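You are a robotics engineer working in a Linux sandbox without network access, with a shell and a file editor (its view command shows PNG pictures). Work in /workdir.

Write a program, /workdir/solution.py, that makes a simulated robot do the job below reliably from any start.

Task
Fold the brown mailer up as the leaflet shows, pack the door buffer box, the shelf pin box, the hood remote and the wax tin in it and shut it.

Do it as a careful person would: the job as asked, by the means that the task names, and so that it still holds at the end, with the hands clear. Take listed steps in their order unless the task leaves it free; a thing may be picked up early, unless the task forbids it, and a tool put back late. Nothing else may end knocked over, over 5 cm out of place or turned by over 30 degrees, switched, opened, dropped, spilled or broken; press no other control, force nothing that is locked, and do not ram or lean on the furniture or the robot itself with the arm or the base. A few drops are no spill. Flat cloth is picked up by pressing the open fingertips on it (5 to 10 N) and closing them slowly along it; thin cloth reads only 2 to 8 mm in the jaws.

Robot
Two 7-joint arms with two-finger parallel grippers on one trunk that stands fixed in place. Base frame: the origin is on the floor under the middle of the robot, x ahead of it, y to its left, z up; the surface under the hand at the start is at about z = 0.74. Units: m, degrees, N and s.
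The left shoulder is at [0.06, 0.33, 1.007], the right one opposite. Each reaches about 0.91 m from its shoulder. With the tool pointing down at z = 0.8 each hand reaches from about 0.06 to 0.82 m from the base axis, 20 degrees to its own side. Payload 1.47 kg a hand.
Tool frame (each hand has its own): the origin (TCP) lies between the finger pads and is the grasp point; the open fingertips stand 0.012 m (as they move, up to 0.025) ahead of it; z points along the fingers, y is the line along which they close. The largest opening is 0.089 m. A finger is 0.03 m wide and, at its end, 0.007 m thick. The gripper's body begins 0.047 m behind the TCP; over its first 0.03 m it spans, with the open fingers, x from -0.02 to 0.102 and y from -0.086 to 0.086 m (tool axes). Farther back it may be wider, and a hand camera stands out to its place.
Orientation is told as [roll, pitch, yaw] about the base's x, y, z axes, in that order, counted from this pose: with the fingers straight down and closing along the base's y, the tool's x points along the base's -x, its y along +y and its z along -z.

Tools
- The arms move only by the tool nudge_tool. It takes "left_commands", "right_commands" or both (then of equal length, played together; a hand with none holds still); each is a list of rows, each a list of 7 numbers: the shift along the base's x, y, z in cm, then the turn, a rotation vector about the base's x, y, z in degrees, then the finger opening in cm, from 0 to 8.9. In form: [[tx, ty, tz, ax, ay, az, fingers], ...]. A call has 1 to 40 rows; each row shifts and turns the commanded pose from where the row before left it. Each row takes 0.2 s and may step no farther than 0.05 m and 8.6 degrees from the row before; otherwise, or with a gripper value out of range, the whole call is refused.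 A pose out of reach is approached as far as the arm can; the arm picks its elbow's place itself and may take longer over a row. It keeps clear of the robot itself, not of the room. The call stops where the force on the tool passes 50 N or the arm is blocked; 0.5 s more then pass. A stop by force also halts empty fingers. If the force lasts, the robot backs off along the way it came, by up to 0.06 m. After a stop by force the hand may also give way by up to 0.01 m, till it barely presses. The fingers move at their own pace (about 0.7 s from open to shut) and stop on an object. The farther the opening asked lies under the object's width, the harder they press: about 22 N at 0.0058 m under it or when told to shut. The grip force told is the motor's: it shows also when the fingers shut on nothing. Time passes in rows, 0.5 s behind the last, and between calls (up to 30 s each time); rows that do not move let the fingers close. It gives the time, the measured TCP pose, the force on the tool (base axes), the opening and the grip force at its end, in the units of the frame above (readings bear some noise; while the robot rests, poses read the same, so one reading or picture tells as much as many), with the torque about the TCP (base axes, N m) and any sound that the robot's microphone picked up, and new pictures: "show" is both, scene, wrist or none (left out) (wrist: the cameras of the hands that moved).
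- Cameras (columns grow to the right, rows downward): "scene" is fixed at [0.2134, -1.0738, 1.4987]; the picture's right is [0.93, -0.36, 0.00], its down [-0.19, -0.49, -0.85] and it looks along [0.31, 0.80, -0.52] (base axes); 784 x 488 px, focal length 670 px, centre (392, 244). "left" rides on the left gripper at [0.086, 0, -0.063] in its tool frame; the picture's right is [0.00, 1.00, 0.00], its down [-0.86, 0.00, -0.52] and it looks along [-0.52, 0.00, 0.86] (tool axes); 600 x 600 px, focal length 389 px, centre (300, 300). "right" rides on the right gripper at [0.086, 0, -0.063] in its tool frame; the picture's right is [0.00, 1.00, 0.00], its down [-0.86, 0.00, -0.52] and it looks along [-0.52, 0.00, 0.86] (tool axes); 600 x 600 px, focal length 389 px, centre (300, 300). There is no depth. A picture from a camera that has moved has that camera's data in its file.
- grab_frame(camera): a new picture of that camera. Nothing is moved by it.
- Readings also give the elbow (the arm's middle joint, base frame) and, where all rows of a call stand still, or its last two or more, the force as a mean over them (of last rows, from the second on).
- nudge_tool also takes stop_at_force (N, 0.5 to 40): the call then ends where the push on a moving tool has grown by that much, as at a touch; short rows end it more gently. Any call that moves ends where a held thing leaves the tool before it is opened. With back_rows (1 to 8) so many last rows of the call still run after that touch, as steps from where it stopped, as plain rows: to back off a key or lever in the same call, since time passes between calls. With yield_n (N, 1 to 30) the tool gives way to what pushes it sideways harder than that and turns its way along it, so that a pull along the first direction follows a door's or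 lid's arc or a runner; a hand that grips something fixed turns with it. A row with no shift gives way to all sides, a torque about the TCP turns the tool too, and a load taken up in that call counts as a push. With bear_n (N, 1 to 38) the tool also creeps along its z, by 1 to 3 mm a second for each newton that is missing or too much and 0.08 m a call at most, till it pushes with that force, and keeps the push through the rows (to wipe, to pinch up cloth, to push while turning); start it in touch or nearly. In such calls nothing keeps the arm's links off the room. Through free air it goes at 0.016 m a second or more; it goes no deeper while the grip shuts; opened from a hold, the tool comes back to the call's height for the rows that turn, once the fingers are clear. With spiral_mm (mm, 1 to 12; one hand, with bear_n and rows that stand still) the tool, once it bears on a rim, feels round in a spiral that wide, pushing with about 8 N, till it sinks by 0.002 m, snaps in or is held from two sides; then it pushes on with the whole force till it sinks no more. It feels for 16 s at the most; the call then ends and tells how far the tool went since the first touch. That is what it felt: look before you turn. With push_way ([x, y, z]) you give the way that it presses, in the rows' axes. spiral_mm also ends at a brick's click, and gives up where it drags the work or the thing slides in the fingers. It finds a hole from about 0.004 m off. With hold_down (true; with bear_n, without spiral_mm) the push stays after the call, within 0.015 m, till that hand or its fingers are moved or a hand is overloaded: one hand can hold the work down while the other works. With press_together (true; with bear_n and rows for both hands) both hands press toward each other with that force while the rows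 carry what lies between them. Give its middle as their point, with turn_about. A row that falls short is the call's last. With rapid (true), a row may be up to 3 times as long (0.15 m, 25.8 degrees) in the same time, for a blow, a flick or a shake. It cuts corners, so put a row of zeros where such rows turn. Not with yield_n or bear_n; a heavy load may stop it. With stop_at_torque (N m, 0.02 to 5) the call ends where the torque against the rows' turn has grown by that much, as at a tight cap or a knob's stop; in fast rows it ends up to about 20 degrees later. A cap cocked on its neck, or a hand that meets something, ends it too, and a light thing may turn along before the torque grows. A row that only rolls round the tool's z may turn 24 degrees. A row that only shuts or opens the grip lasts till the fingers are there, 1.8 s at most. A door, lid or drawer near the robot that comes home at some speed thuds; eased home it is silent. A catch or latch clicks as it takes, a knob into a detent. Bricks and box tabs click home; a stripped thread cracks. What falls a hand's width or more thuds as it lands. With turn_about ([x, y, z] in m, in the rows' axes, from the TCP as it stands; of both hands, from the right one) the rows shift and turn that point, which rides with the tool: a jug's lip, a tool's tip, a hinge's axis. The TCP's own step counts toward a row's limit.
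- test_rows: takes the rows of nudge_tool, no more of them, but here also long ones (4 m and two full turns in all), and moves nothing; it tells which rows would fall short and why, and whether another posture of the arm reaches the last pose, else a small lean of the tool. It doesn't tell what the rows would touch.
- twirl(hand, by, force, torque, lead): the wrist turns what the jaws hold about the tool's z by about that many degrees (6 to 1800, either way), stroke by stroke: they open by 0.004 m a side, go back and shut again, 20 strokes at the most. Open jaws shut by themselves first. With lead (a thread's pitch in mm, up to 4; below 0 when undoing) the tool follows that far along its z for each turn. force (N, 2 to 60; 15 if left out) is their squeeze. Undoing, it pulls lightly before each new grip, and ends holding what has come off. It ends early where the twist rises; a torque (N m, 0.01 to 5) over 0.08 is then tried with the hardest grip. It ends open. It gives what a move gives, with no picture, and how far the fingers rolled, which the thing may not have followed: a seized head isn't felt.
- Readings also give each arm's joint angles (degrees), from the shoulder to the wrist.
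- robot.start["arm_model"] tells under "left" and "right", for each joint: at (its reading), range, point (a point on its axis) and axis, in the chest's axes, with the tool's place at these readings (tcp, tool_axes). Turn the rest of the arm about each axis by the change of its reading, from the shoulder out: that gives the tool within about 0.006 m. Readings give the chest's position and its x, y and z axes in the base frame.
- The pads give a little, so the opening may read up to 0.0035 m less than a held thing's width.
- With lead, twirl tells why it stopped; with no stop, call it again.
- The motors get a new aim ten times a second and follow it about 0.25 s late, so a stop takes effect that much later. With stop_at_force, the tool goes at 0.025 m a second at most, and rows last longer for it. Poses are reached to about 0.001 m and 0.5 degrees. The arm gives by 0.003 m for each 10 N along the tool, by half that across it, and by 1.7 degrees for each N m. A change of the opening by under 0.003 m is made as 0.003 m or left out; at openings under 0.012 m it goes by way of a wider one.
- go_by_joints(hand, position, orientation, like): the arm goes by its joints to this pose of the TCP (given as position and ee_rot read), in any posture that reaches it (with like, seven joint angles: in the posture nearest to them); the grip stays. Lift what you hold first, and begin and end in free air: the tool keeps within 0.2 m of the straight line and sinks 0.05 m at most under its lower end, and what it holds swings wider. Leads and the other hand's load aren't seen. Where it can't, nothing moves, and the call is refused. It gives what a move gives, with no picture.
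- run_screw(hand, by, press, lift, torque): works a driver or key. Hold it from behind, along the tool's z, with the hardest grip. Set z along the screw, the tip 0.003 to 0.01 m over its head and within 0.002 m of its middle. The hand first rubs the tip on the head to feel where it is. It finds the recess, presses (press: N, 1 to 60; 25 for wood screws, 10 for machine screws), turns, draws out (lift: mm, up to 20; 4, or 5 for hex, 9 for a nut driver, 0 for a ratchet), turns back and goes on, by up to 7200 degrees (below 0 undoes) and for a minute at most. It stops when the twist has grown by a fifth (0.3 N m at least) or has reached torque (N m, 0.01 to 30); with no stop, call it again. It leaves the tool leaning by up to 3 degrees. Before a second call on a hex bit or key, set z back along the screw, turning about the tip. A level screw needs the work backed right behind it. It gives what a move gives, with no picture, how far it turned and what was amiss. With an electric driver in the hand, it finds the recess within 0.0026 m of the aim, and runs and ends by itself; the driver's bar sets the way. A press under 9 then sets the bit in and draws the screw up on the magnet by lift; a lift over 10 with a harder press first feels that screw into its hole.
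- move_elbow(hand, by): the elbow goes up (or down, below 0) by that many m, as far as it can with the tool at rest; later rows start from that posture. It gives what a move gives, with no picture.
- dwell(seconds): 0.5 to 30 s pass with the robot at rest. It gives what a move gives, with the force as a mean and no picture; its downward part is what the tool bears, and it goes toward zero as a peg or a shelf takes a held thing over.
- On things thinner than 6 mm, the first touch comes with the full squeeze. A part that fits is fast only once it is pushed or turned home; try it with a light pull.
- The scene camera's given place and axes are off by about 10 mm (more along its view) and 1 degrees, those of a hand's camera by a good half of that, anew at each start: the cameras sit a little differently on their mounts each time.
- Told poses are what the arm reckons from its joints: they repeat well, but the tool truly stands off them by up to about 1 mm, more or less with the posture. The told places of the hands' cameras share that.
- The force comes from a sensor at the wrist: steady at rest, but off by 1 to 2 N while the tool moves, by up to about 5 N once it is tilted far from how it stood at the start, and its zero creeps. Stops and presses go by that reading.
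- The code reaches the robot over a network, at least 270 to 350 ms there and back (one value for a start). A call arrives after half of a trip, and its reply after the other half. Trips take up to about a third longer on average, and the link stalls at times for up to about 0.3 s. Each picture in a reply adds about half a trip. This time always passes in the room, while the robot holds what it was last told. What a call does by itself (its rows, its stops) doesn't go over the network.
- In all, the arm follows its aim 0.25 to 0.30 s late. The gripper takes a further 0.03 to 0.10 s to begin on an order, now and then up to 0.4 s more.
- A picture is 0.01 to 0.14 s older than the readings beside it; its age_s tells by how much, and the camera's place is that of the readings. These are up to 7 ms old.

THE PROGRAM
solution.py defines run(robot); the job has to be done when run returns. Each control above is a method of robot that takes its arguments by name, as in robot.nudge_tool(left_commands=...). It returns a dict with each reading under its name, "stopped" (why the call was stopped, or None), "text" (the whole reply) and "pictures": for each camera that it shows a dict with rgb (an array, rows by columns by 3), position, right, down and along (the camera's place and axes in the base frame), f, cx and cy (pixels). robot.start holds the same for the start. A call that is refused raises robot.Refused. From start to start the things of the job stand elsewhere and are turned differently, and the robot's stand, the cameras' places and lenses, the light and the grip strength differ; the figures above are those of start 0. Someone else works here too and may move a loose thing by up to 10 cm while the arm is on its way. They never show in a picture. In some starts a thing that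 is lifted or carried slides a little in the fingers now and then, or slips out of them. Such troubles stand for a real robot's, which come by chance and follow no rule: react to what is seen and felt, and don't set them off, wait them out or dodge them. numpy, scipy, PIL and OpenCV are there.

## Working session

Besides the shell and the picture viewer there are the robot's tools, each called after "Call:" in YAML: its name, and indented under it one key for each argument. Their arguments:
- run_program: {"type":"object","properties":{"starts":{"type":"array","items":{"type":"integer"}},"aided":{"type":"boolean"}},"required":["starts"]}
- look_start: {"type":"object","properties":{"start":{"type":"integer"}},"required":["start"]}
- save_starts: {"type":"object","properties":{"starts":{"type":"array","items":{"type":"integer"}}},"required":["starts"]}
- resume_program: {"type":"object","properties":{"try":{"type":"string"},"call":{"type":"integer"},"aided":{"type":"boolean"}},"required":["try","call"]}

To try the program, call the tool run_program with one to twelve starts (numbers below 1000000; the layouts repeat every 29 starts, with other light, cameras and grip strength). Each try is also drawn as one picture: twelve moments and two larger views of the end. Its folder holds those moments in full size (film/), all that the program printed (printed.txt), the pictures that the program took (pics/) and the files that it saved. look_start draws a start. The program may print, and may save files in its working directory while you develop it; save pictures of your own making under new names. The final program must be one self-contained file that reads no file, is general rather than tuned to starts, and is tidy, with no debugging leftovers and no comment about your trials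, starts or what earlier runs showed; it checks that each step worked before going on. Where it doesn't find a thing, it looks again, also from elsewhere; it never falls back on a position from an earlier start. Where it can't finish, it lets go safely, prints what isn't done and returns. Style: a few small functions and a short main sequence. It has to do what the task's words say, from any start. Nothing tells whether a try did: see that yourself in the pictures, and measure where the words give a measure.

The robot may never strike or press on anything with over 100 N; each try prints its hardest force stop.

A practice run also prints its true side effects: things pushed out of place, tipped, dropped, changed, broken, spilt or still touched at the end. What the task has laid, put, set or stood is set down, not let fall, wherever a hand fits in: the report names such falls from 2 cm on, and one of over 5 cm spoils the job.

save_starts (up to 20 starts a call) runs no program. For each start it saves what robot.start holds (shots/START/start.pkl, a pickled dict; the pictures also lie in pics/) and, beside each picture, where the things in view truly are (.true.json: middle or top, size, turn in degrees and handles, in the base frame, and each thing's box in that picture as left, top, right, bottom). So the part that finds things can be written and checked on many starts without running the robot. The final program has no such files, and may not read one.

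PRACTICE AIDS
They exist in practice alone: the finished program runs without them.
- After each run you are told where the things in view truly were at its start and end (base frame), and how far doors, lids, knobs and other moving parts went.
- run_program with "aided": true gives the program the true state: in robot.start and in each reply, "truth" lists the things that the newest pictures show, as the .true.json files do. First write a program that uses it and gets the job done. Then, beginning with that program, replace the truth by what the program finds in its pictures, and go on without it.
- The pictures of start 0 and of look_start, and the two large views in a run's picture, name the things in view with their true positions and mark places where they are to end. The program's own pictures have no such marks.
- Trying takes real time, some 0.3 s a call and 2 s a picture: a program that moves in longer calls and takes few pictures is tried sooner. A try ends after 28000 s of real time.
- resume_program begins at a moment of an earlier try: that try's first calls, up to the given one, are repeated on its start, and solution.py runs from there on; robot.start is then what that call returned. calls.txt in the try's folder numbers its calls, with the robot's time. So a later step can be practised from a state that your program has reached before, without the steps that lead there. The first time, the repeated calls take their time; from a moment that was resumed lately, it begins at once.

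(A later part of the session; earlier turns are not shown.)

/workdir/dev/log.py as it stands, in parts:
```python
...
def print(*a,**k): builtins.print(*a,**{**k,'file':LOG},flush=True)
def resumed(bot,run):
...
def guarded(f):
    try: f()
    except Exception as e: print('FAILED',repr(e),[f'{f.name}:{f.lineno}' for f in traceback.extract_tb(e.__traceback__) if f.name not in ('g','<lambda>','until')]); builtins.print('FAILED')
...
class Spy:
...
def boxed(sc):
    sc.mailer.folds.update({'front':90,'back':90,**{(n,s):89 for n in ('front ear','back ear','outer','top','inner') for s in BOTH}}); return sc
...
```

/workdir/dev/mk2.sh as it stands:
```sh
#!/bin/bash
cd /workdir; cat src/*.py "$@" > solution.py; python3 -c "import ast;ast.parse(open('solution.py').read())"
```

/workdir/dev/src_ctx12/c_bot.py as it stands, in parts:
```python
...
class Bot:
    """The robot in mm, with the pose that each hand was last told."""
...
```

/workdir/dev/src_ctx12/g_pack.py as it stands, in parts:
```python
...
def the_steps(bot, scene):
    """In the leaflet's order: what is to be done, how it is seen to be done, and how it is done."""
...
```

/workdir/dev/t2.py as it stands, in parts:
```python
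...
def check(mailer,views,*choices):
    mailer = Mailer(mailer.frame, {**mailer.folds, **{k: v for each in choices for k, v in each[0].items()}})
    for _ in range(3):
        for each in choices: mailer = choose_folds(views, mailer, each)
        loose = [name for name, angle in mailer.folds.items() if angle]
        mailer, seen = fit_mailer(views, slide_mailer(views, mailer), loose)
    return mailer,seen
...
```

View /tmp/m.png

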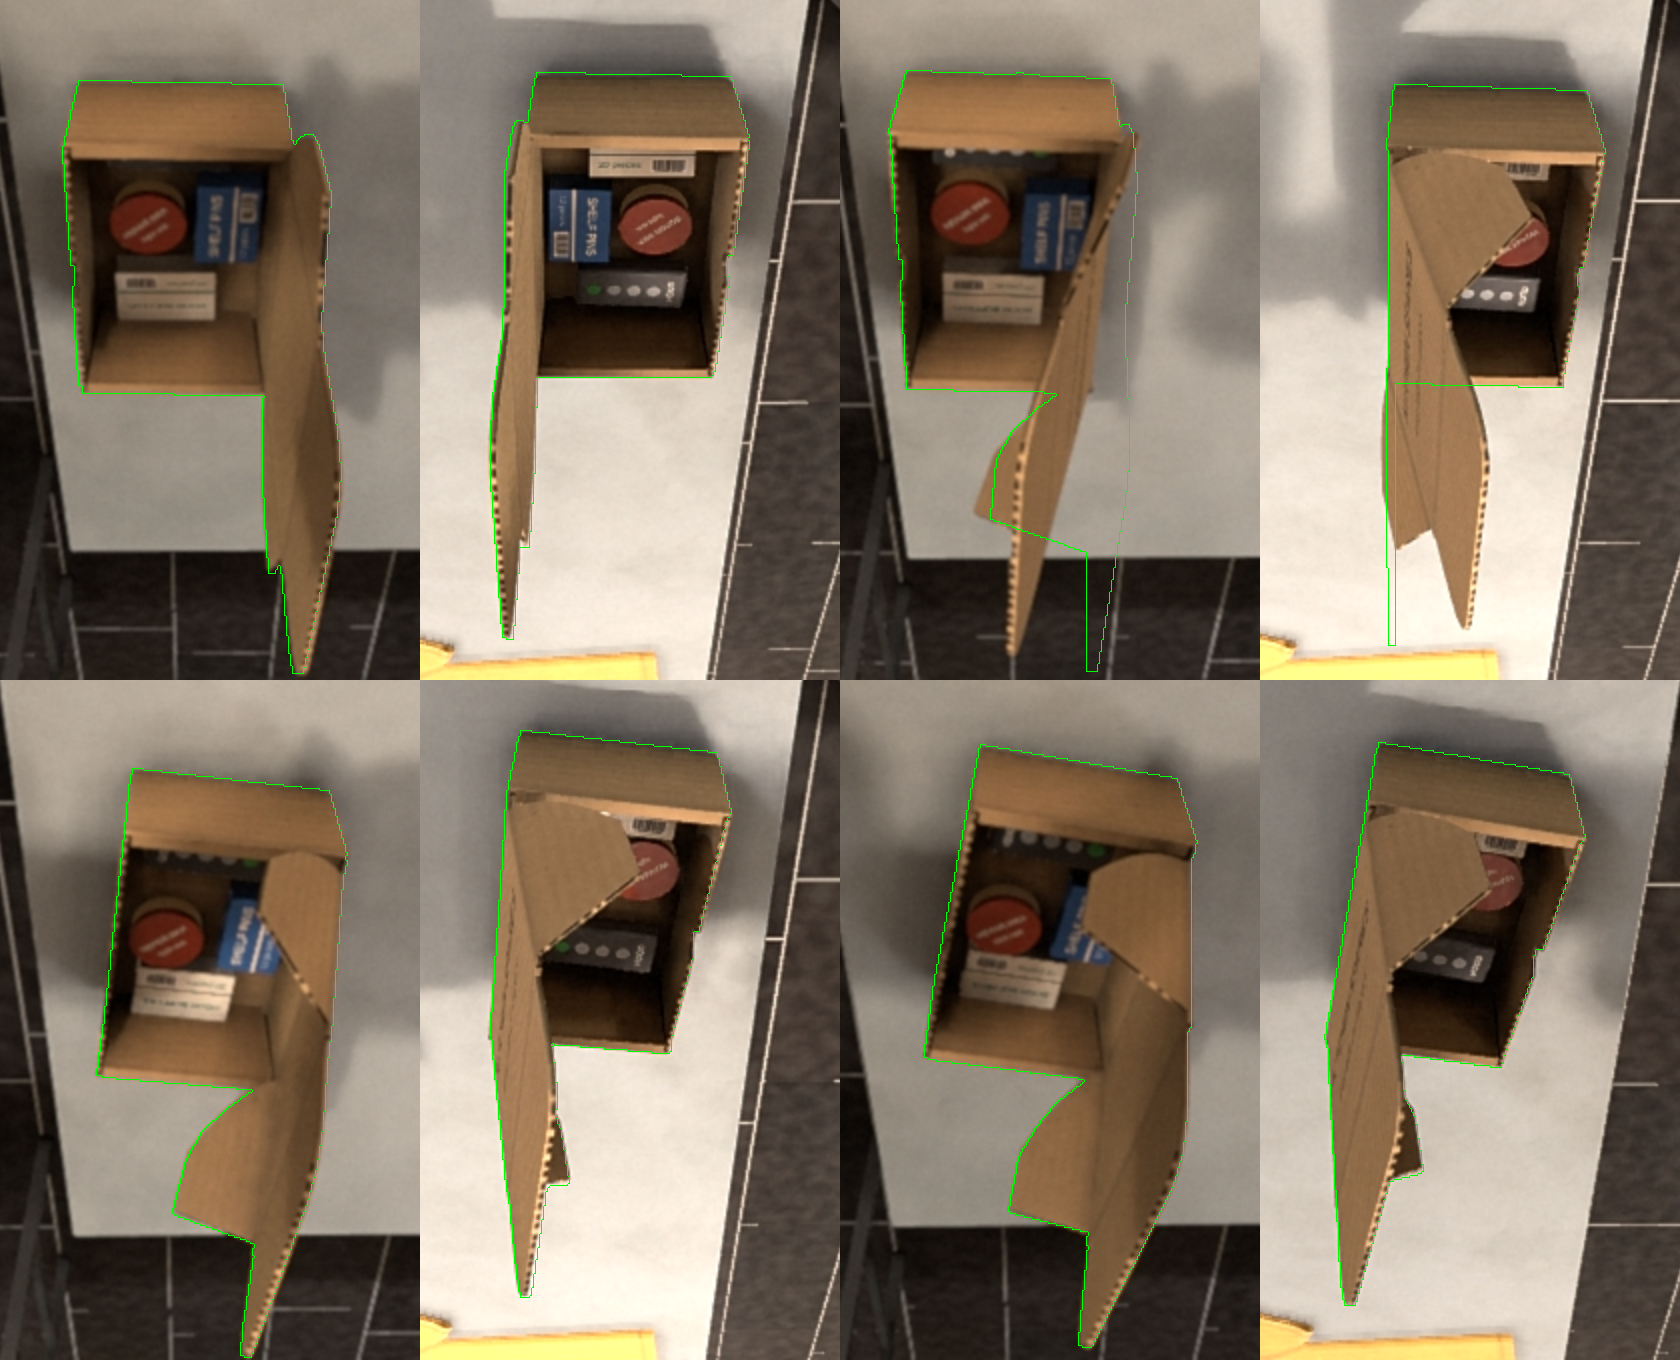

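```bash
cd /workdir; sed -n 400,432p runs/099_start717/calls.txt | tr '\n' ';'; echo; for d in runs/094_* runs/098_*; do echo -n "${d#runs/} "; awk '/fold_wing -1/{p=1} p&&/^#/{match($0,/ l=[-0-9]*\/[-0-9]*/); l=substr($0,RSTART,RLENGTH); match($0,/wiL=[-0-9]*\/[-0-9]*/); a=substr($0,RSTART,RLENGTH);match($0,/wiR=[-0-9]*\/[-0-9]*/); b=substr($0,RSTART,RLENGTH); printf "| %s %s %s %s ", $3, l, b, a} END{print ""}' $d/log.txt; done
```

```text
400 1009.1 s nudge_tool;401 1012.2 s nudge_tool;402 1017.3 s nudge_tool;403 1018.6 s nudge_tool;404 1019.6 s nudge_tool;405 1021.6 s nudge_tool;406 1024.6 s nudge_tool;407 1024.9 s grab_frame;408 1032.6 s nudge_tool;409 1034.5 s go_by_joints;410 1034.8 s grab_frame;411 1035.3 s grab_frame;412 1054.3 s nudge_tool;413 1056.3 s nudge_tool;414 1057.4 s nudge_tool;415 1060.0 s nudge_tool;416 1061.1 s nudge_tool;417 1064.0 s nudge_tool;418 1068.5 s nudge_tool;419 1076.4 s nudge_tool;420 1079.2 s nudge_tool;421 1082.2 s nudge_tool;422 1085.7 s nudge_tool;423 1087.8 s nudge_tool;424 1089.6 s nudge_tool;425 1091.3 s nudge_tool;426 1099.6 s nudge_tool;427 1101.8 s go_by_joints;428 1102.1 s grab_frame;429 1102.6 s grab_frame;430 1112.2 s nudge_tool;431 1114.3 s nudge_tool;432 1115.4 s nudge_tool;
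094_start667 | 0.95  l=2/0 wiR=86/86  | 0.94  l=2/1 wiR=86/86 wiL=88/90 | 0.94  l=1/1 wiR=86/86 wiL=82/90 | 0.96  l=83/-99 wiR=86/89 wiL=82/89 | 0.00  l=87/90 wiR=90/89 wiL=90/89 
094_start668 | 0.95  l=2/1 wiR=82/86  | 0.91  l=2/1 wiR=80/86 wiL=92/89 | 0.93  l=3/3 wiR=81/86 wiL=83/89 | 0.99  l=84/-99 wiR=81/89 wiL=83/89 | 0.00  l=88/91 wiR=90/89 wiL=90/89 
094_start669 | 0.98  l=3/1 wiR=89/88  | 0.98  l=3/1 wiR=90/88 wiL=85/86 | 0.98  l=2/1 wiR=84/88 wiL=81/86 | 1.00  l=83/-99 wiR=84/89 wiL=81/89 | 0.00  l=88/91 wiR=90/89 wiL=90/89 
094_start670 | 0.96  l=1/1 wiR=88/87  | 0.94  l=1/1 wiR=86/87 wiL=78/84 | 0.96  l=2/2 wiR=86/87 wiL=76/84 | 0.98  l=84/-99 wiR=86/89 wiL=76/88 | 0.00  l=88/91 wiR=90/89 wiL=90/88 
094_start672 | 0.97  l=3/1 wiR=87/87  | 0.96  l=3/1 wiR=87/87 wiL=91/89 | 0.96  l=3/4 wiR=82/87 wiL=83/89 | 0.99  l=83/-99 wiR=82/89 wiL=83/89 | 0.00  l=88/91 wiR=90/89 wiL=90/89 
094_start674 | 0.91  l=1/1 wiR=85/84  | 0.91  l=1/1 wiR=84/84 wiL=92/89 | 0.92  wiR=87/84 wiL=93/89 | 0.98  l=83/-99 wiR=87/89 wiL=93/89 | 0.00  l=88/91 wiR=90/89 wiL=90/89 
094_start675 | 0.98  l=3/0 wiR=87/87  | 0.97  l=2/0 wiR=86/87 wiL=84/89 | 0.97  l=1/1 wiR=82/87 wiL=80/89 | 0.99  l=83/-99 wiR=82/89 wiL=80/89 | 0.00  l=87/90 wiR=90/89 wiL=90/89 
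094_start678 | 0.95  l=2/1 wiR=88/88  | 0.91  l=1/0 wiR=89/88 wiL=91/86 | 0.92  l=1/1 wiR=90/88 wiL=78/86 | 0.96  l=84/-99 wiR=90/89 wiL=78/89 | 0.00  l=87/91 wiR=90/89 wiL=90/89 
094_start679 | 0.91  l=1/0 wiR=88/87  | 0.90  l=1/0 wiR=89/87 wiL=92/86 | 0.93  l=1/0 wiR=89/87 wiL=76/86 | 0.98  l=84/-99 wiR=89/89 wiL=75/89 | 0.00  l=88/91 wiR=90/89 wiL=90/89 
094_start682 | 0.97  l=2/0 wiR=82/85  | 0.96  l=3/1 wiR=80/85 wiL=90/89 | 0.98  l=2/2 wiR=77/85 wiL=86/89 | 0.97  l=84/-99 wiR=77/89 wiL=86/89 | 0.00  l=88/91 wiR=90/89 wiL=90/89 
094_start686 | 0.96  l=1/1 wiR=81/84  | 0.97  l=1/1 wiR=78/84 wiL=83/83 | 0.96  l=1/1 wiR=78/84 wiL=76/83 | 1.00  l=84/-99 wiR=78/89 wiL=76/88 | 0.00  l=87/91 wiR=90/89 wiL=90/88 
094_start687 | 0.99  l=3/1 wiR=87/85  | 0.97  l=2/1 wiR=88/85 wiL=90/87 | 0.99  l=2/1 wiR=84/85 wiL=80/87 | 0.99  l=84/-99 wiR=84/89 wiL=80/89 | 0.00  l=87/91 wiR=90/89 wiL=90/89 
098_start669 | 0.99  l=2/1 wiR=87/86  | 0.98  l=4/1 wiR=88/86 wiL=88/89 | 0.97  l=2/1 wiR=81/86 wiL=84/89 | 0.99  l=84/-99 wiR=81/89 wiL=84/89 | 0.00  l=88/91 wiR=90/89 wiL=90/89 
098_start686 | 0.96  l=1/0 wiR=82/86  | 0.97  l=1/0 wiR=81/86 wiL=81/83 | 0.94  l=3/3 wiR=81/86 wiL=75/83 | 0.99  l=83/-99 wiR=81/89 wiL=75/89 | 0.00  l=87/91 wiR=90/89 wiL=90/89 
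098_start688 | 0.95  l=1/-0 wiR=90/86  | 0.93  l=1/-0 wiR=91/86 wiL=84/88 | 0.94  l=2/2 wiR=80/86 wiL=82/88 | 0.95  l=84/-99 wiR=80/89 wiL=82/89 | 0.00  l=88/90 wiR=90/89 wiL=90/89 
098_start689 | 0.91  l=-1/1 wiR=92/86  | 0.91  l=1/1 wiR=94/86 wiL=90/86 | 0.88  l=1/2 wiR=82/86 wiL=88/86 | 0.94  l=85/-99 wiR=82/89 wiL=88/89 | 0.00  l=87/91 wiR=90/89 wiL=90/89 
098_start690 | 0.98  l=2/0 wiR=88/87  | 0.98  l=2/0 wiR=89/87 wiL=89/87 | 0.97  l=2/1 wiR=83/87 wiL=81/87 | 0.98  l=84/-99 wiR=83/89 wiL=81/89 | 0.00  l=87/91 wiR=90/89 wiL=90/89 
098_start691 | 0.96  l=1/-0 wiR=87/86  | 0.94  l=2/-0 wiR=87/86 wiL=88/86 | 0.95  l=2/2 wiR=86/86 wiL=78/86 | 0.98  l=83/-99 wiR=85/89 wiL=78/89 | 0.00  l=88/91 wiR=90/89 wiL=90/89 
098_start692 | 0.99  l=4/1 wiR=90/89  | 0.98  l=3/1 wiR=92/89 wiL=82/86 | 0.98  l=2/1 wiR=84/89 wiL=79/86 | 0.99  l=84/-99 wiR=84/89 wiL=79/89 | 0.00  l=87/91 wiR=90/89 wiL=90/89 
098_start693 | 0.96  l=3/0 wiR=86/86  | 0.95  l=2/0 wiR=87/85 wiL=90/86 | 0.96  l=2/1 wiR=86/85 wiL=80/86 | 0.98  l=83/-99 wiR=86/89 wiL=80/89 | 0.00  l=88/91 wiR=90/89 wiL=90/89 
098_start701 | 0.97  l=3/2 wiR=88/88  | 0.96  l=4/1 wiR=89/88 wiL=89/87 | 0.96  l=4/3 wiR=90/88 wiL=82/87 | 0.98  l=83/-99 wiR=90/89 wiL=81/89 | 0.00  l=88/91 wiR=90/89 wiL=90/89 
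098_start705 | 0.88  l=1/0 wiR=86/85  | 0.91  l=1/0 wiR=85/85 wiL=92/87 | 0.93  l=3/2 wiR=87/85 wiL=77/87 | 0.97  l=84/-99 wiR=87/89 wiL=77/89 | 0.00  l=87/91 wiR=90/89 wiL=90/89 
098_start706 | 0.92  l=2/1 wiR=90/88  | 0.90  l=7/1 wiR=90/88 wiL=91/90 | 0.91  l=3/2 wiR=88/88 wiL=93/90 | 0.90  l=83/-99 wiR=87/89 wiL=93/90 | 0.00  l=90/91 wiR=90/89 wiL=90/90 
098_start710 | 0.90  l=1/0 wiR=83/86  | 0.92  l=1/0 wiR=77/86 wiL=85/89 | 0.93  l=3/3 wiR=71/86 wiL=83/89 | 0.96  l=84/-99 wiR=65/89 wiL=82/89 | 0.00  l=88/90 wiR=90/89 wiL=90/89 
```

```bash
cd /workdir; grep -n "fold_wing\|crease_tuck\|shut_lid\|hold_rim\|bear<hold_rim" runs/098_start705/trace.txt | cut -c1-330 | head -60; tail -5 runs/098_start705/log.txt
```

```text
369:444 t1162 hold_rim<fold_wing |L [-28.5 104.4 82.6] F[-0.9 0.7 0.7] w36 q[-23 16 49 127 -4 39 116] T[-0.7 1.5] -0.3 toL=88 feL=90 oL=90 iL=91 beL=90 f=89 b=89
370:445 t1163 touch<hold_rim |L [-28.1 104.9 73.] F[-1.2 0.4 0.3] w36 q[-22 17 48 128 -5 37 117] T[-0.7 1.5] -0.3 toL=88 feL=90 oL=90 iL=91 beL=90 f=89 b=89
371:446 t1165 touch<hold_rim stopped in r |L [-28.1 104.5 65.9] F[-1.4 0.7 1.4] w36 q[-21 18 47 128 -6 36 118] T[-0.7 1.5] -0.3 toL=88 feL=90 oL=90 iL=91 beL=90 f=89 b=89
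372:447 t1166 hold_rim<fold_wing |L [-27.7 103.7 65.5] F[-1.9 1.5 4.1] w36 q[-21 18 47 128 -6 36 118] T[-0.7 1.5] -0.3 toL=88 feL=90 oL=90 iL=91 beL=90 f=89 b=89
373:448 t1169 bear<hold_rim |L [-28.6 103.8 64.8] F[-2.2 -0.3 29.] w38 q[-22 17 47 130 -5 33 117] T[-0.7 1.5] -0.3 toL=88 feL=90 oL=90 iL=91 beL=90 f=89 b=89
374:449 t1174 fold_wing |l [-28.5 103.9 64.7] F[-1.2 -1.4 27.2] w37 |R [90. -126.8 118.6] F[0.2 -0.7 -0.5] w0 q[-49 57 77 105 -40 55 -142] T[-0.7 1.5] -0.3 toL=88 feL=90 oL=90 iL=91 beL=90 f=89 toR=93 beR=90 b=89
375:450 t1182 fold_wing |l [-28.6 104.5 64.6] F[-1.1 0.8 26.7] w38 |R [38.6 -53. 120.9] F[-1.1 -1.5 -1.3] w0 q[-39 33 73 121 -55 39 -113] T[-1.7 1.5] -0.3 wiR=164 toL=88 feL=90 oL=90 iL=91 l=-3 beL=90 toR=93 f=89 b=88
376:451 t1185 fold_wing |l [-28.6 104.1 64.6] F[-1.5 -0.1 26.9] w38 |R [23.5 -111.8 117.7] F[0.1 -0.6 -0.8] w0 q[-58 52 83 120 -40 48 -137] T[-1.7 1.5] -0.1 toL=88 wiR=85 feL=90 oL=90 iL=91 toR=93 beL=90 beR=90 oR=90 f=89 b=89
377:452 t1186 fold_wing |l [-28.6 104.1 64.6] F[-2. 0.4 27.4] w38 |R [3.5 -171.7 137.4] F[-0.6 -0.3 -0.5] w0 q[-73 53 90 126 -38 52 -142] T[-1.7 1.5] -0.3 toL=88 feL=90 oL=90 iL=91 beL=90 wiR=85 f=89 toR=93 b=89
378:453 t1188 let_up<fold_wing stopped in r |L [-27.9 104.7 65.5] F[-0.2 1. 2.4] w36 q[-21 17 46 129 -5 35 117] T[-1.7 1.5] -0.3 toL=88 feL=90 oL=90 iL=91 beL=90 wiR=85 f=89 toR=93 b=89
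379:454 t1190 let_up<fold_wing |L [-29.4 103.1 113.5] F[-1.1 0.5 0.5] w36 q[-24 9 50 127 4 41 112] T[-1.7 1.5] -0.1 toL=88 feL=90 wiR=85 oL=90 iL=91 beL=90 toR=93 oR=90 f=89 b=89
384:461 t1216 hold_rim<fold_wing |R [-27.7 -106.9 82.] F[0.1 -1. -0.9] w36 q[11 9 13 130 12 38 105] T[-1.3 1.9] -0.2 toR=93 wiR=85 feR=90 oR=90 iR=86 beR=90 f=89 b=89
385:462 t1217 touch<hold_rim |R [-28.4 -106.2 73.1] F[-0.3 -0.2 -0.8] w36 q[15 10 9 130 13 37 104] T[-1.3 1.9] -0.2 toR=93 feR=90 oR=90 wiR=85 iR=86 beR=90 f=89 b=89
386:463 t1220 touch<hold_rim stopped in r |R [-28.3 -106.4 63.3] F[0.2 -1. 0.1] w36 q[15 11 9 130 13 35 104] T[-1.3 1.9] -0.2 toR=93 feR=90 oR=90 iR=86 wiR=85 beR=90 f=89 b=89
387:464 t1221 hold_rim<fold_wing |R [-27.4 -104.6 63.2] F[-1.4 -2.4 2.8] w36 q[15 11 9 130 13 35 104] T[-0.3 1.9] -0.2 toR=93 feR=90 oR=90 iR=86 wiR=85 beR=90 f=89 b=89
388:465 t1224 bear<hold_rim |R [-28.4 -104.5 62.3] F[-3. -1.4 29.] w38 q[14 11 10 132 15 33 102] T[-0.3 1.9] -0.2 toR=93 feR=90 oR=90 iR=86 wiR=85 beR=90 f=89 b=89
389:466 t1227 fold_wing |L [89.5 125.9 120.5] F[-0.7 0.8 0.9] w0 q[-37 39 59 104 -12 48 -159] |r [-28.5 -104.6 62.2] F[-1.6 -1.2 28.5] w39 T[-0.3 1.9] -0.2 toR=93 feR=90 oR=90 iR=86 wiR=85 beR=90 toL=88 f=89 beL=90 b=89
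390:467 t1235 fold_wing |L [38.5 52. 123.6] F[-2.7 0.4 -0.1] w0 q[-18 19 49 122 -30 29 -130] |r [-28.8 -105. 62.1] F[-2.3 -1.1 26.5] w38 T[-1.3 1.9] 0.8 wiL=167 toR=93 feR=90 oR=90 iR=86 l=-2 wiR=85 beR=90 toL=88 f=89 b=88
391:468 t1238 fold_wing |L [23.6 112.1 119.4] F[-0.7 0.6 0.9] w0 q[-46 30 67 121 -5 40 -161] |r [-28.7 -105. 62.] F[-2. -1.3 26.7] w38 T[-1.3 1.9] 0.8 wiL=87 toR=93 feR=90 oR=90 iR=86 wiR=85 beR=90 toL=88 beL=90 oL=90 f=89 b=89
392:469 t1240 fold_wing |L [3.9 171.2 139.7] F[-1.1 0.4 0.8] w0 q[-68 34 83 126 -12 45 -160] |r [-28.6 -105. 61.9] F[-2.7 -0.8 27.2] w38 T[-1.3 1.9] 0.8 toR=93 feR=90 oR=90 iR=86 wiR=85 beR=90 wiL=87 toL=88 f=90 b=89
393:470 t1243 let_up<fold_wing stopped in r |R [-27. -105. 63.3] F[-0.1 -1.7 0.5] w36 q[15 11 9 130 13 35 104] T[-1.3 2.9] 0.8 toR=93 feR=90 oR=90 iR=86 wiR=85 beR=90 wiL=87 toL=88 f=90 b=89
394:471 t1246 let_up<fold_wing |R [-28.2 -103.7 111.] F[0.1 -0.6 -0.7] w36 q[15 5 9 130 14 40 104] T[-1.3 2.9] 0.5 wiR=85 toR=93 wiL=87 feR=90 oR=90 iR=86 beR=90 toL=88 oL=90 f=89 b=89
398:477 t1267 hold_rim<crease_tuck |R [-27.2 -104.4 81.7] F[0.1 -1.2 -0.5] w36 q[15 9 9 129 12 39 105] T[-0.7 2.] 0.0 toR=93 wiR=85 feR=90 oR=90 iR=86 beR=90 f=90 b=89 toL=88
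399:478 t1268 touch<hold_rim |R [-27.5 -104.7 72.8] F[-0.1 -1.3 -0.7] w36 q[15 10 9 129 12 37 104] T[-0.7 2.] 0.0 toR=93 feR=90 oR=90 wiR=85 iR=86 beR=90 f=90 b=89 toL=88
400:479 t1271 touch<hold_rim stopped in r |R [-27.4 -104.9 63.6] F[-0.4 -1.2 0.] w36 q[15 12 9 129 12 36 104] T[-0.7 2.] 0.0 toR=93 feR=90 oR=90 iR=86 wiR=85 beR=90 f=90 b=89 toL=88
401:480 t1272 hold_rim<crease_tuck |R [-27.2 -103.1 63.8] F[-0.6 -2.4 2.8] w36 q[15 12 9 129 12 36 104] T[-0.7 2.] 0.0 toR=93 feR=90 oR=90 iR=86 wiR=85 beR=90 f=90 b=89 toL=88
402:481 t1275 bear<hold_rim |R [-28.1 -102.9 62.4] F[-1. -1.3 28.5] w39 q[14 11 10 131 15 33 102] T[-0.7 2.] 0.0 toR=93 feR=90 oR=90 iR=86 wiR=85 beR=90 f=90 b=89 toL=88
403:482 t1278 crease_tuck |L [57.9 60.2 204.7] F[-1.1 0.5 0.6] w24 q[-10 27 46 90 -17 70 -51] |r [-28.1 -103.7 62.5] F[-0.6 -1.2 26.6] w39 T[-0.7 2.] 0.0 toR=93 feR=90 oR=90 iR=86 wiR=85 beR=90 wiL=87 f=90 b=89
404:483 t1280 grip<crease_tuck |L [57.4 60.7 205.1] F[-0.9 0.5 0.7] w7 q[-10 27 46 90 -17 70 -51] |r [-28.2 -103.7 62.5] F[-0.6 -1.2 26.4] w39 T[-0.7 2.] 0.0 toR=93 feR=90 oR=90 iR=86 wiR=85 beR=90 wiL=87 f=90 b=89
405:484 t1287 crease_tuck |L [35.5 58.9 193.9] F[-1.9 -2.4 0.6] w3 q[-12 0 45 133 -101 23 32] |r [-28. -103.5 62.5] F[-2.9 -1.3 29.2] w39 T[-0.7 2.] 0.0 toR=93 feR=90 oR=90 t=53 iR=86 wiR=85 beR=90 wiL=87 l=2 f=90 b=89
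406:485 t1289 crease_tuck |L [-7.6 60.5 225.7] F[-2. 0.6 0.] w20 q[-10 -15 43 141 -85 16 22] |r [-28.1 -103.3 62.5] F[-2.3 -1.2 27.9] w39 T[-0.7 2.] 0.0 toR=93 feR=90 oR=90 iR=86 wiR=85 beR=90 t=49 f=90 wiL=87 l=2 b=89
407:486 t1292 crease_tuck |L [-39.4 121.1 274.2] F[-0.8 0.5 0.3] w20 q[17 -2 10 107 0 75 -63] |r [-28. -103.4 62.4] F[-2.7 -1. 29.2] w39 T[-0.7 2.] 0.0 toR=93 feR=90 oR=90 iR=86 wiR=85 beR=90 f=90 l=2 b=90 t=49
408:487 t1294 let_up<crease_tuck stopped in r |R [-27.5 -102.6 63.8] F[-0.3 -1.6 1.] w36 q[15 12 9 129 13 36 104] T[-0.7 2.] 0.0 toR=93 feR=90 oR=90 iR=86 wiR=85 beR=90 f=90 l=2 b=90 t=49
409:488 t1296 let_up<crease_tuck |R [-27.6 -103.5 111.7] F[-0.3 -0.8 -1.] w36 q[15 5 9 129 14 41 104] T[-0.7 2.] 0.0 wiR=85 toR=93 feR=90 oR=90 iR=86 beR=90 l=2 t=49 f=90 b=90
412:493 t1310 hold_rim<shut_lid |R [-27.5 -107.1 82.3] F[-0. -1.2 -0.8] w36 q[15 9 9 129 12 39 104] T[-0.7 1.3] -0.1 toR=93 wiR=85 feR=90 oR=90 iR=86 beR=90 f=90 l=2 t=49 b=90
413:494 t1311 touch<hold_rim |R [-28.1 -106.7 74.] F[-0.1 -0.9 -0.8] w36 q[15 10 9 129 12 37 104] T[-0.7 1.3] -0.1 toR=93 wiR=85 feR=90 oR=90 iR=86 beR=90 f=90 l=2 b=90 t=49
414:495 t1314 touch<hold_rim stopped in r |R [-27.8 -106.7 63.3] F[-0.2 -1.4 -0.4] w36 q[15 12 9 130 12 36 104] T[-0.7 1.3] -0.1 toR=93 feR=90 oR=90 iR=86 wiR=85 beR=90 f=90 l=2 b=90 t=49
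415:496 t1315 hold_rim<shut_lid |R [-26.8 -105. 63.] F[0.1 -2.4 2.5] w36 q[15 12 9 129 12 36 104] T[-0.7 1.3] -0.1 toR=93 feR=90 oR=90 iR=86 wiR=85 beR=90 f=90 l=2 b=90 t=49
416:497 t1318 bear<hold_rim |R [-28.2 -105.5 62.1] F[-1.7 -1.5 28.2] w39 q[14 11 10 131 15 33 102] T[-0.7 1.3] -0.1 toR=93 feR=90 oR=90 iR=86 wiR=85 beR=90 f=90 l=2 b=90 t=49
417:498 t1322 shut_lid |L [39.6 45.6 228.1] F[-0.8 0.3 0.] w30 q[20 17 13 92 -5 69 124] |r [-28.3 -105.4 62.1] F[-1.4 -1.5 27.9] w39 T[-0.7 1.3] -0.1 toR=93 feR=90 oR=90 iR=86 t=49 wiR=85 beR=90 f=90 wiL=87 l=2 b=89
418:499 t1326 shut_lid |L [37.5 45.3 163.5] F[-1.8 0.6 5.] w41 q[20 20 12 99 -6 60 124] |r [-28.3 -105.3 62.1] F[-1.5 -1.3 28.3] w39 T[-0.7 1.3] -0.1 toR=93 t=114 feR=90 oR=90 iR=86 wiR=85 l=7 wiL=87 beR=90 f=90 b=90
419:500 t1332 shut_lid |L [-29.6 45.1 78.6] F[-4.3 -0.1 4.7] w47 q[30 10 6 133 -37 22 158] |r [-28.2 -105.4 62.1] F[-1.5 -1.4 28.3] w39 T[-0.7 1.3] -0.1 toR=93 wiR=89 t=109 feR=90 oR=90 l=71 iR=86 wiL=89 toL=88 beR=90 f=89 b=91
420:501 t1334 shut_lid |L [-40.3 46.3 86.3] F[0.5 2.1 3.7] w69 q[21 16 15 119 -5 45 128] |r [-28.2 -105.4 62.1] F[-1.6 -1.5 28.2] w39 T[-0.7 1.3] -0.1 toR=93 wiR=89 t=103 feR=90 oR=90 iR=86 l=71 wiL=89 toL=88 beR=90 f=89 b=91
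421:502 t1336 shut_lid |L [-43.9 46. 67.1] F[-0.2 1.2 3.6] w68 q[21 18 14 120 -6 42 129] |r [-28.2 -105.3 62.] F[-1.8 -1.2 28.4] w39 T[-0.7 1.3] -0.1 toR=93 wiR=89 feR=90 oR=90 iR=86 l=88 t=92 toL=88 f=89 feL=90
422:503 t1337 shut_lid |L [-43.8 45.9 64.] F[0.1 1. 3.6] w68 q[21 18 14 120 -6 42 129] |r [-28.2 -105.3 62.] F[-1.8 -1.5 28.3] w39 T[-0.7 1.3] -0.1 toR=93 feR=90 wiR=89 oR=90 iR=86 l=91 t=89 f=89 toL=88 feL=90
423:504 t1338 shut_lid |L [-43.8 45.9 63.8] F[0.5 1. 3.2] w68 q[21 18 14 120 -6 42 129] |r [-28.1 -105.3 62.] F[-1.8 -1.6 28.1] w39 T[-0.7 1.3] -0.1 toR=93 feR=90 wiR=89 oR=90 iR=86 l=91 t=89 f=89 toL=88 feL=90
424:505 t1341 shut_lid |L [-44.7 46. 132.5] F[-0.7 0.4 -0.1] w68 q[21 11 15 117 -3 52 127] |r [-28.1 -105.3 62.] F[-1.5 -1.2 28.5] w39 T[-0.7 1.3] -0.1 toR=93 feR=90 wiR=89 oR=90 iR=86 beR=90 l=91 toL=88 f=89 t=89 b=91
425:506 t1343 let_up<shut_lid stopped in r |R [-27.3 -104.4 63.6] F[0.5 -2. 1.2] w35 q[15 12 9 130 13 36 104] T[-0.7 2.3] -0.1 toR=93 feR=90 wiR=89 oR=90 iR=86 beR=90 l=91 toL=88 f=89 t=89 b=91
426:507 t1345 let_up<shut_lid |R [-28.4 -105.6 111.8] F[-0.5 -1. -0.8] w36 q[14 5 9 129 14 41 103] T[-0.7 2.3] -0.1 toR=93 wiR=89 feR=90 oR=90 iR=86 l=91 toL=88 beR=90 f=89 t=89 b=91
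== 475 crease_tuck t=1257
#491 F(514.7,-5.3,0.1) 0.93 err[ 0.7 -1.3  0.1] f=87/-99 b=90/89 l=3/2 t=49/49 feL=82/-99 beL=85/90 wiL=77/87 oL=90/90 toL=93/88 iL=90/91 feR=83/-99 beR=85/-99 wiR=87/85 oR=90/90 toR=97/93 iR=88/-99
== 491 shut_lid t=1303
#510 F(515.2,-4.7,-0.0) 0.97 err[ 1.2 -1.7 -0. ] f=87/89 b=91/91 l=84/-99 t=90/-99 feL=83/90 beL=86/90 wiL=77/89 oL=91/90 toL=93/88 iL=90/91 feR=83/-99 beR=86/-99 wiR=87/89 oR=89/90 toR=98/93 iR=88/86
#513 F(513.4,-3.1,-0.5) 0.00 err[-0.6 -0.1 -0.5] f=87/89 b=91/91 l=87/91 t=90/-99 feL=83/90 beL=86/90 wiL=90/89 oL=91/90 toL=93/88 iL=90/91 feR=83/-99 beR=86/90 wiR=90/89 oR=89/90 toR=98/93 iR=88/86
```

```bash
cd /workdir; cp dev/x.py dev/x_old13.py; cat > dev/x.py <<'E'
def run(robot):
    bot=Bot(Spy(robot))
    def f():
        scene=boxed(resumed(bot,'099_start717')); scene.check()
        for what,done,action,tries in list(the_steps(bot,scene))[13:15]: print(what); action()
        builtins.print('DONE')
    guarded(f)
E
dev/mk2.sh dev/log.py dev/x.py
```

```text
(no output)
```

Call:
resume_program:
  try: "099_start717"
  call: 411
  aided: true

```text
start 717: the program ran to its end; ended at 1146 s after 38 calls; force stops 0; side effects: none; picture: runs/100_start717/film.png
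truly, at the start (base frame, m): brown mailer middle [0.571, -0.006, 0.741], turned -109.0 degrees; door buffer box middle [0.501, -0.342, 0.748], turned -89.0 degrees; brown mailer inside top [0.575, -0.007, 0.743], turned -109.0 degrees; shelf pin box middle [0.791, 0.192, 0.749], turned -134.0 degrees; hood remote middle [0.632, -0.295, 0.748], turned -77.0 degrees; wax tin middle [0.674, 0.306, 0.749], turned -53.0 degrees; brown mailer left front ear middle [0.527, 0.138, 0.741], turned to -0.0 degrees (shut 90.0, open 0.0); brown mailer front wall middle [0.486, 0.024, 0.741], turned to 0.0 degrees (shut 90.0, open 0.0); brown mailer left outer wall middle [0.614, 0.117, 0.741], turned to -0.0 degrees (shut 90.0, open 0.0); brown mailer left wall top middle [0.625, 0.15, 0.741], turned to 0.0 degrees (shut 90.0, open 0.0); brown mailer left inner wall middle [0.637, 0.182, 0.741], turned to 0.0 degrees (shut 90.0, open 0.0); brown mailer right front ear middle [0.447, -0.09, 0.741], turned to -0.0 degrees (shut 90.0, open 0.0); brown mailer right inner wall middle [0.505, -0.193, 0.741], turned to 0.0 degrees (shut 90.0, open 0.0); brown mailer right wall top middle [0.516, -0.161, 0.741], turned to 0.0 degrees (shut 90.0, open 0.0); brown mailer right outer wall middle [0.528, -0.128, 0.741], turned to -0.0 degrees (shut 90.0, open 0.0); brown mailer left back ear middle [0.695, 0.079, 0.741], turned to 0.0 degrees (shut 90.0, open 0.0)
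truly, at the end (base frame, m): brown mailer middle [0.492, -0.009, 0.741], turned -92.0 degrees; door buffer box middle [0.483, -0.067, 0.751], turned 179.0 degrees; brown mailer inside top [0.496, -0.01, 0.743], turned -92.0 degrees; shelf pin box middle [0.524, -0.005, 0.752], turned 88.0 degrees; hood remote middle [0.49, 0.055, 0.751], turned -94.0 degrees; wax tin middle [0.474, -0.003, 0.752], turned 39.0 degrees; brown mailer right lid wing middle [0.525, -0.099, 0.863], turned to 87.2 degrees (shut 90.0, open 0.0); brown mailer left lid wing middle [0.532, 0.078, 0.863], turned to 85.5 degrees (shut 90.0, open 0.0); brown mailer tuck flap middle [0.551, -0.012, 0.947], turned to 1.3 degrees (shut 90.0, open 0.0); brown mailer left wall top middle [0.496, 0.086, 0.805], turned to 90.3 degrees (shut 90.0, open 0.0); brown mailer right wall top middle [0.488, -0.105, 0.804], turned to 93.0 degrees (shut 90.0, open 0.0); brown mailer lid middle [0.552, -0.012, 0.862], turned to 0.6 degrees (shut 90.0, open 0.0); brown mailer left outer wall middle [0.496, 0.089, 0.773], turned to 89.6 degrees (shut 90.0, open 0.0); brown mailer right outer wall middle [0.488, -0.108, 0.773], turned to 89.6 degrees (shut 90.0, open 0.0); brown mailer right back ear middle [0.522, -0.106, 0.772], turned to 89.5 degrees (shut 90.0, open 0.0); brown mailer left inner wall middle [0.496, 0.082, 0.773], turned to 89.1 degrees (shut 90.0, open 0.0)
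truly, parts that move: brown mailer left front ear turns from 90 (shut) to 0 (open) degrees: -0 at the start, -2.3 to 133.2 on the way, 89.5 at the end; brown mailer front wall turns from 90 (shut) to 0 (open) degrees: 0 at the start, 0 to 135.9 on the way, 89.5 at the end; brown mailer left outer wall turns from 90 (shut) to 0 (open) degrees: -0 at the start, -0.1 to 90.4 on the way, 89.6 at the end; brown mailer left wall top turns from 90 (shut) to 0 (open) degrees: 0 at the start, -0.8 to 98.2 on the way, 90.3 at the end; brown mailer left inner wall turns from 90 (shut) to 0 (open) degrees: 0 at the start, 0 to 108.5 on the way, 89.1 at the end; brown mailer right front ear turns from 90 (shut) to 0 (open) degrees: -0 at the start, -2.3 to 136.6 on the way, 89.5 at the end; brown mailer right inner wall turns from 90 (shut) to 0 (open) degrees: 0 at the start, 0 to 108.2 on the way, 86.3 at the end; brown mailer right wall top turns from 90 (shut) to 0 (open) degrees: 0 at the start, -0.6 to 98.9 on the way, 93 at the end
DONE
```

```bash
cd /workdir; cat runs/100_start717/log.txt | cut -c1-260; cut -c1-230 runs/100_start717/trace.txt
```

```text
#3 F(495.0,-9.0,-1.5) 0.00 err[0. 0. 0.] b=89/89 oL=90/90 toL=90/90 iL=89/89 beR=90/90 oR=90/90 toR=93/93
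#6 F(494.6,-7.5,-1.5) 0.97 err[-0.4  1.5 -0. ] f=89/-99 b=90/89 feL=84/-99 beL=85/90 oL=90/90 toL=89/90 iL=89/89 feR=84/-99 beR=85/-99 oR=90/90 toR=90/93 iR=89/-99
folding the right wing
== 6 fold_wing -1 t=1038
#22 F(493.2,-8.8,-2.9) 0.97 err[0.2 1.2 0.1] f=89/-99 b=90/89 feL=85/-99 beL=84/-99 oL=89/90 toL=90/90 iL=89/-99 feR=84/-99 beR=85/90 wiR=89/87 oR=90/90 toR=91/93 iR=89/86
folding the left wing
== 22 fold_wing 1 t=1090
#38 F(492.5,-8.3,-2.3) 0.93 err[0.5 0.7 0. ] f=90/-99 b=90/89 feL=85/-99 beL=85/-99 wiL=80/86 oL=90/90 toL=90/90 iL=89/89 feR=84/-99 beR=84/90 wiR=91/87 oR=90/90 toR=92/93 iR=89/-99
4 t1038 travel<park |L [3.8 254. 327.6] F[0.8 0.6 0.6] w89 q[9 -5 2 104 0 81 101] |R [20. -255.6 328.1] F[-0.1 0.9 0.7] w89 q[-1 -5 8 104 1 81 97] T[0. 0.] 0.0 toL=90 toR=93 oL=90 oR=90 iL=89 beL=90 b=89
7 t1048 travel<park |L [-15.8 255. 105.2] F[0.9 0.4 0.5] w0 q[9 1 2 133 0 46 100] |R [-15.1 -254.5 104.4] F[-0. 0.8 0.7] w0 q[17 -2 -8 136 0 45 -169] T[0.4 -1.5] 0.0 toR=93 toL=90 oR=90 oL=90 feR=90 iR=86 feL=90 iL=89 f=89
8 t1051 hold_rim<fold_wing |L [-27.8 106.6 82.6] F[0.8 0.5 0.4] w36 q[16 7 10 131 13 38 105] T[0.4 -1.5] 0.5 toL=90 feL=90 oL=90 iL=89 beL=90 f=89 b=89
9 t1053 touch<hold_rim |L [-27.7 105.2 72.7] F[0.9 0.3 0.4] w36 q[17 9 10 132 13 36 105] T[0.4 -1.5] 0.5 toL=90 feL=90 oL=90 iL=89 beL=90 f=89 b=89
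10 t1055 touch<hold_rim stopped in r |L [-28.2 105.5 64.1] F[0.7 0.5 1.] w36 q[17 10 10 132 13 35 105] T[0.4 -1.5] 0.5 toL=90 feL=90 oL=90 iL=89 beL=90 f=89 b=89
11 t1056 hold_rim<fold_wing |L [-27.6 103.6 64.2] F[0.3 1.8 4.1] w36 q[17 10 10 132 13 35 105] T[0.4 -1.5] 0.5 toL=90 feL=90 oL=90 iL=89 beL=90 f=89 b=89
12 t1059 bear<hold_rim |L [-28.5 104. 63.1] F[-1.1 0.1 29.] w38 q[16 9 10 133 15 33 103] T[0.4 -1.5] 0.5 toL=90 feL=90 oL=90 iL=89 beL=90 f=89 b=89
13 t1064 fold_wing |l [-28.4 104. 63.1] F[-0.8 -0.1 28.9] w38 |R [88.8 -125.9 118.2] F[0.2 1.3 0.7] w0 q[126 -57 -100 111 -42 54 -138] T[0.4 -1.5] 0.5 toL=90 feL=90 oL=90 iL=89 beL=90 toR=93 f=89 beR=90 b=89
14 t1072 fold_wing |l [-28.8 104.5 62.9] F[-0.9 0.7 28.1] w38 |R [38.2 -52.6 121.3] F[-1.4 0.4 0.7] w0 q[137 -32 -102 125 -56 40 -110] T[-1.6 -2.5] -1.5 wiR=168 toL=90 feL=90 oL=90 iL=89 l=-3 beL=90 toR=93 f=89 b=88
15 t1075 fold_wing |l [-28.8 104.2 62.9] F[-0.4 -0. 27.1] w38 |R [23.2 -111. 117.] F[0.4 1.3 0.6] w0 q[118 -53 -94 126 -43 47 -132] T[-1.6 -2.5] -1.4 wiR=87 toL=90 feL=90 oL=90 iL=89 toR=93 beL=90 beR=90 oR=90 f=89 b=89
16 t1076 fold_wing |l [-28.8 104.2 62.9] F[-0.2 0.1 26.7] w38 |R [3.7 -171.2 136.7] F[0.1 1. 0.5] w0 q[103 -55 -86 131 -41 52 -138] T[-1.6 -2.5] -1.5 toL=90 feL=90 oL=90 iL=89 beL=90 wiR=87 toR=93 f=89 b=89
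17 t1078 let_up<fold_wing stopped in r |L [-28.1 104.6 64.1] F[1.6 1. 2.3] w35 q[16 9 10 133 14 34 104] T[-1.6 -2.5] -1.5 toL=90 feL=90 oL=90 iL=89 beL=90 wiR=87 toR=93 f=89 b=89
18 t1080 let_up<fold_wing |L [-29.4 104.9 111.4] F[0.6 0.5 0.2] w35 q[16 3 10 131 14 41 104] T[-1.6 -2.5] -1.4 toL=90 wiR=87 feL=90 oL=90 iL=89 beL=90 toR=93 oR=90 f=89 b=89
19 t1088 travel<park |L [4.4 254.7 327.2] F[0.9 0.5 0.3] w89 q[8 -5 2 104 0 81 100] |R [20.2 -254.1 325.2] F[-0.4 1. 0.2] w89 q[62 -9 -49 105 -6 80 104] T[-1.6 -2.5] -1.4 wiR=87 toR=93 toL=90 oR=90 beR=90 iR=86 oL=90 b=89
20 t1090 jump<both_views |R [20.3 -253.9 325.6] F[0.3 0.8 0.4] w89 q[8 -5 1 105 1 80 98] T[-1.6 -2.5] -1.4 wiR=87 toR=93 toL=90 oR=90 beR=90 oL=90 iR=86 b=89
23 t1100 travel<park |L [-15.5 254.8 105.6] F[0.8 0.5 0.5] w0 q[17 2 -6 132 0 46 -172] |R [-15. -255.4 105.3] F[-0.3 1.1 0.3] w0 q[7 -3 2 138 0 45 102] T[-0.1 -1.2] -0.1 toR=93 wiR=87 toL=90 oR=90 oL=90 feR=90 feL=90 iR=86 iL=89 f
24 t1103 hold_rim<fold_wing |R [-27.7 -106.1 81.9] F[0.1 0.9 0.6] w36 q[15 5 10 134 13 37 108] T[-0.1 -1.2] -0.1 toR=93 wiR=87 feR=90 oR=90 iR=86 beR=90 f=89 b=89
25 t1104 touch<hold_rim |R [-27.5 -106.1 72.7] F[-0. 0.5 0.7] w36 q[15 6 10 135 14 35 107] T[-0.1 -1.2] -0.1 toR=93 feR=90 oR=90 iR=86 wiR=87 beR=90 f=89 b=89
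26 t1106 touch<hold_rim stopped in r |R [-27.5 -106.1 64.7] F[-0.4 0.2 1.1] w36 q[15 7 10 135 14 34 107] T[-0.1 -1.2] -0.1 toR=93 feR=90 oR=90 iR=86 wiR=87 beR=90 f=89 b=89
27 t1107 hold_rim<fold_wing |R [-26.8 -104.2 64.7] F[-0.8 -1. 4.4] w36 q[16 7 10 135 14 34 107] T[-0.1 -1.2] -0.1 toR=93 feR=90 oR=90 iR=86 wiR=87 beR=90 f=89 b=89
28 t1110 bear<hold_rim |R [-27.9 -104.3 64.] F[-0.7 0.2 28.4] w38 q[15 7 10 137 16 32 105] T[-0.1 -1.2] -0.1 toR=93 feR=90 oR=90 iR=86 wiR=87 beR=90 f=89 b=89
29 t1115 fold_wing |L [89.2 126.8 119.8] F[1.3 0.6 0.4] w0 q[-47 55 77 106 -38 55 -144] |r [-27.9 -104.2 64.] F[-0.8 0.2 28.5] w38 T[-0.1 -1.2] -0.1 toR=93 feR=90 oR=90 iR=86 wiR=87 beR=90 f=89 toL=90 beL=90 b=89
30 t1123 fold_wing |L [38.2 53.1 123.1] F[0.1 1. 0.] w0 q[-38 31 74 123 -52 38 -116] |r [-28.1 -105.2 63.5] F[-1.5 0.6 27.3] w38 T[-1.1 -1.3] 0.9 wiL=165 toR=93 feR=90 oR=90 iR=86 l=-3 wiR=87 beR=90 toL=90 f=89 b=88
31 t1126 fold_wing |L [23.2 111.8 118.8] F[0.9 0.3 0.6] w0 q[-57 52 83 121 -38 48 -139] |r [-28.1 -105.2 63.5] F[-1.7 0.2 27.5] w38 T[-1.1 -1.3] 0.5 toR=93 wiL=86 feR=90 oR=90 iR=86 wiR=87 beR=90 toL=90 beL=90 oL=90 f=89 b=89
32 t1128 fold_wing |L [3. 171.4 138.8] F[0.9 0.3 0.5] w0 q[-71 52 91 126 -36 53 -144] |r [-28.1 -105.1 63.5] F[-1.3 0.5 26.9] w38 T[-1.1 -0.3] 0.9 toR=93 feR=90 oR=90 iR=86 wiR=87 beR=90 wiL=86 f=90 toL=90 b=89
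33 t1130 let_up<fold_wing stopped in r |R [-27.8 -105.8 64.4] F[0.9 0.4 2.5] w35 q[15 7 10 136 14 33 106] T[-1.1 -0.3] 0.9 toR=93 feR=90 oR=90 iR=86 wiR=87 beR=90 wiL=86 f=90 toL=90 b=89
34 t1132 let_up<fold_wing |R [-28.4 -104.9 113.1] F[-0.1 0.7 0.8] w35 q[15 0 10 134 14 40 107] T[-1.1 -0.3] 0.5 wiR=87 toR=93 wiL=86 feR=90 oR=90 iR=86 beR=90 toL=90 oL=90 f=89 b=89
35 t1140 travel<park |L [-0.7 252.3 328.5] F[1. 0.2 0.6] w89 q[-112 9 128 104 -7 82 107] |R [25.9 -254.8 327.4] F[-0.1 1.2 0.5] w88 q[7 -5 2 104 0 81 98] T[-1.1 -0.3] 0.5 wiR=87 wiL=86 toL=90 toR=93 oL=90 oR=90 beR=90 iL=89 b=89
36 t1145 jump<both_views |L [-1.1 254.2 327.2] F[0.8 0.4 0.4] w89 q[9 -5 1 104 0 81 101] T[-1.1 -0.3] 0.5 wiR=87 wiL=86 toL=90 toR=93 oL=90 oR=90 beR=90 iL=89 b=89
```

```bash
cd /workdir; cat > solution.py <<'E'
def run(robot):
    s=robot.start
    print(s['text'][:1500])
    r=robot.grab_frame(camera='scene')
    tr=r['truth']; tr=tr['things'] if isinstance(tr,dict) else tr
    print({t['name'].replace('brown mailer ',''):t.get('now',t.get('centre')) for t in tr if 'lid' in t['name'] or t['name']=='brown mailer' or 'tuck' in t['name']})
E
```

```text
(no output)
```

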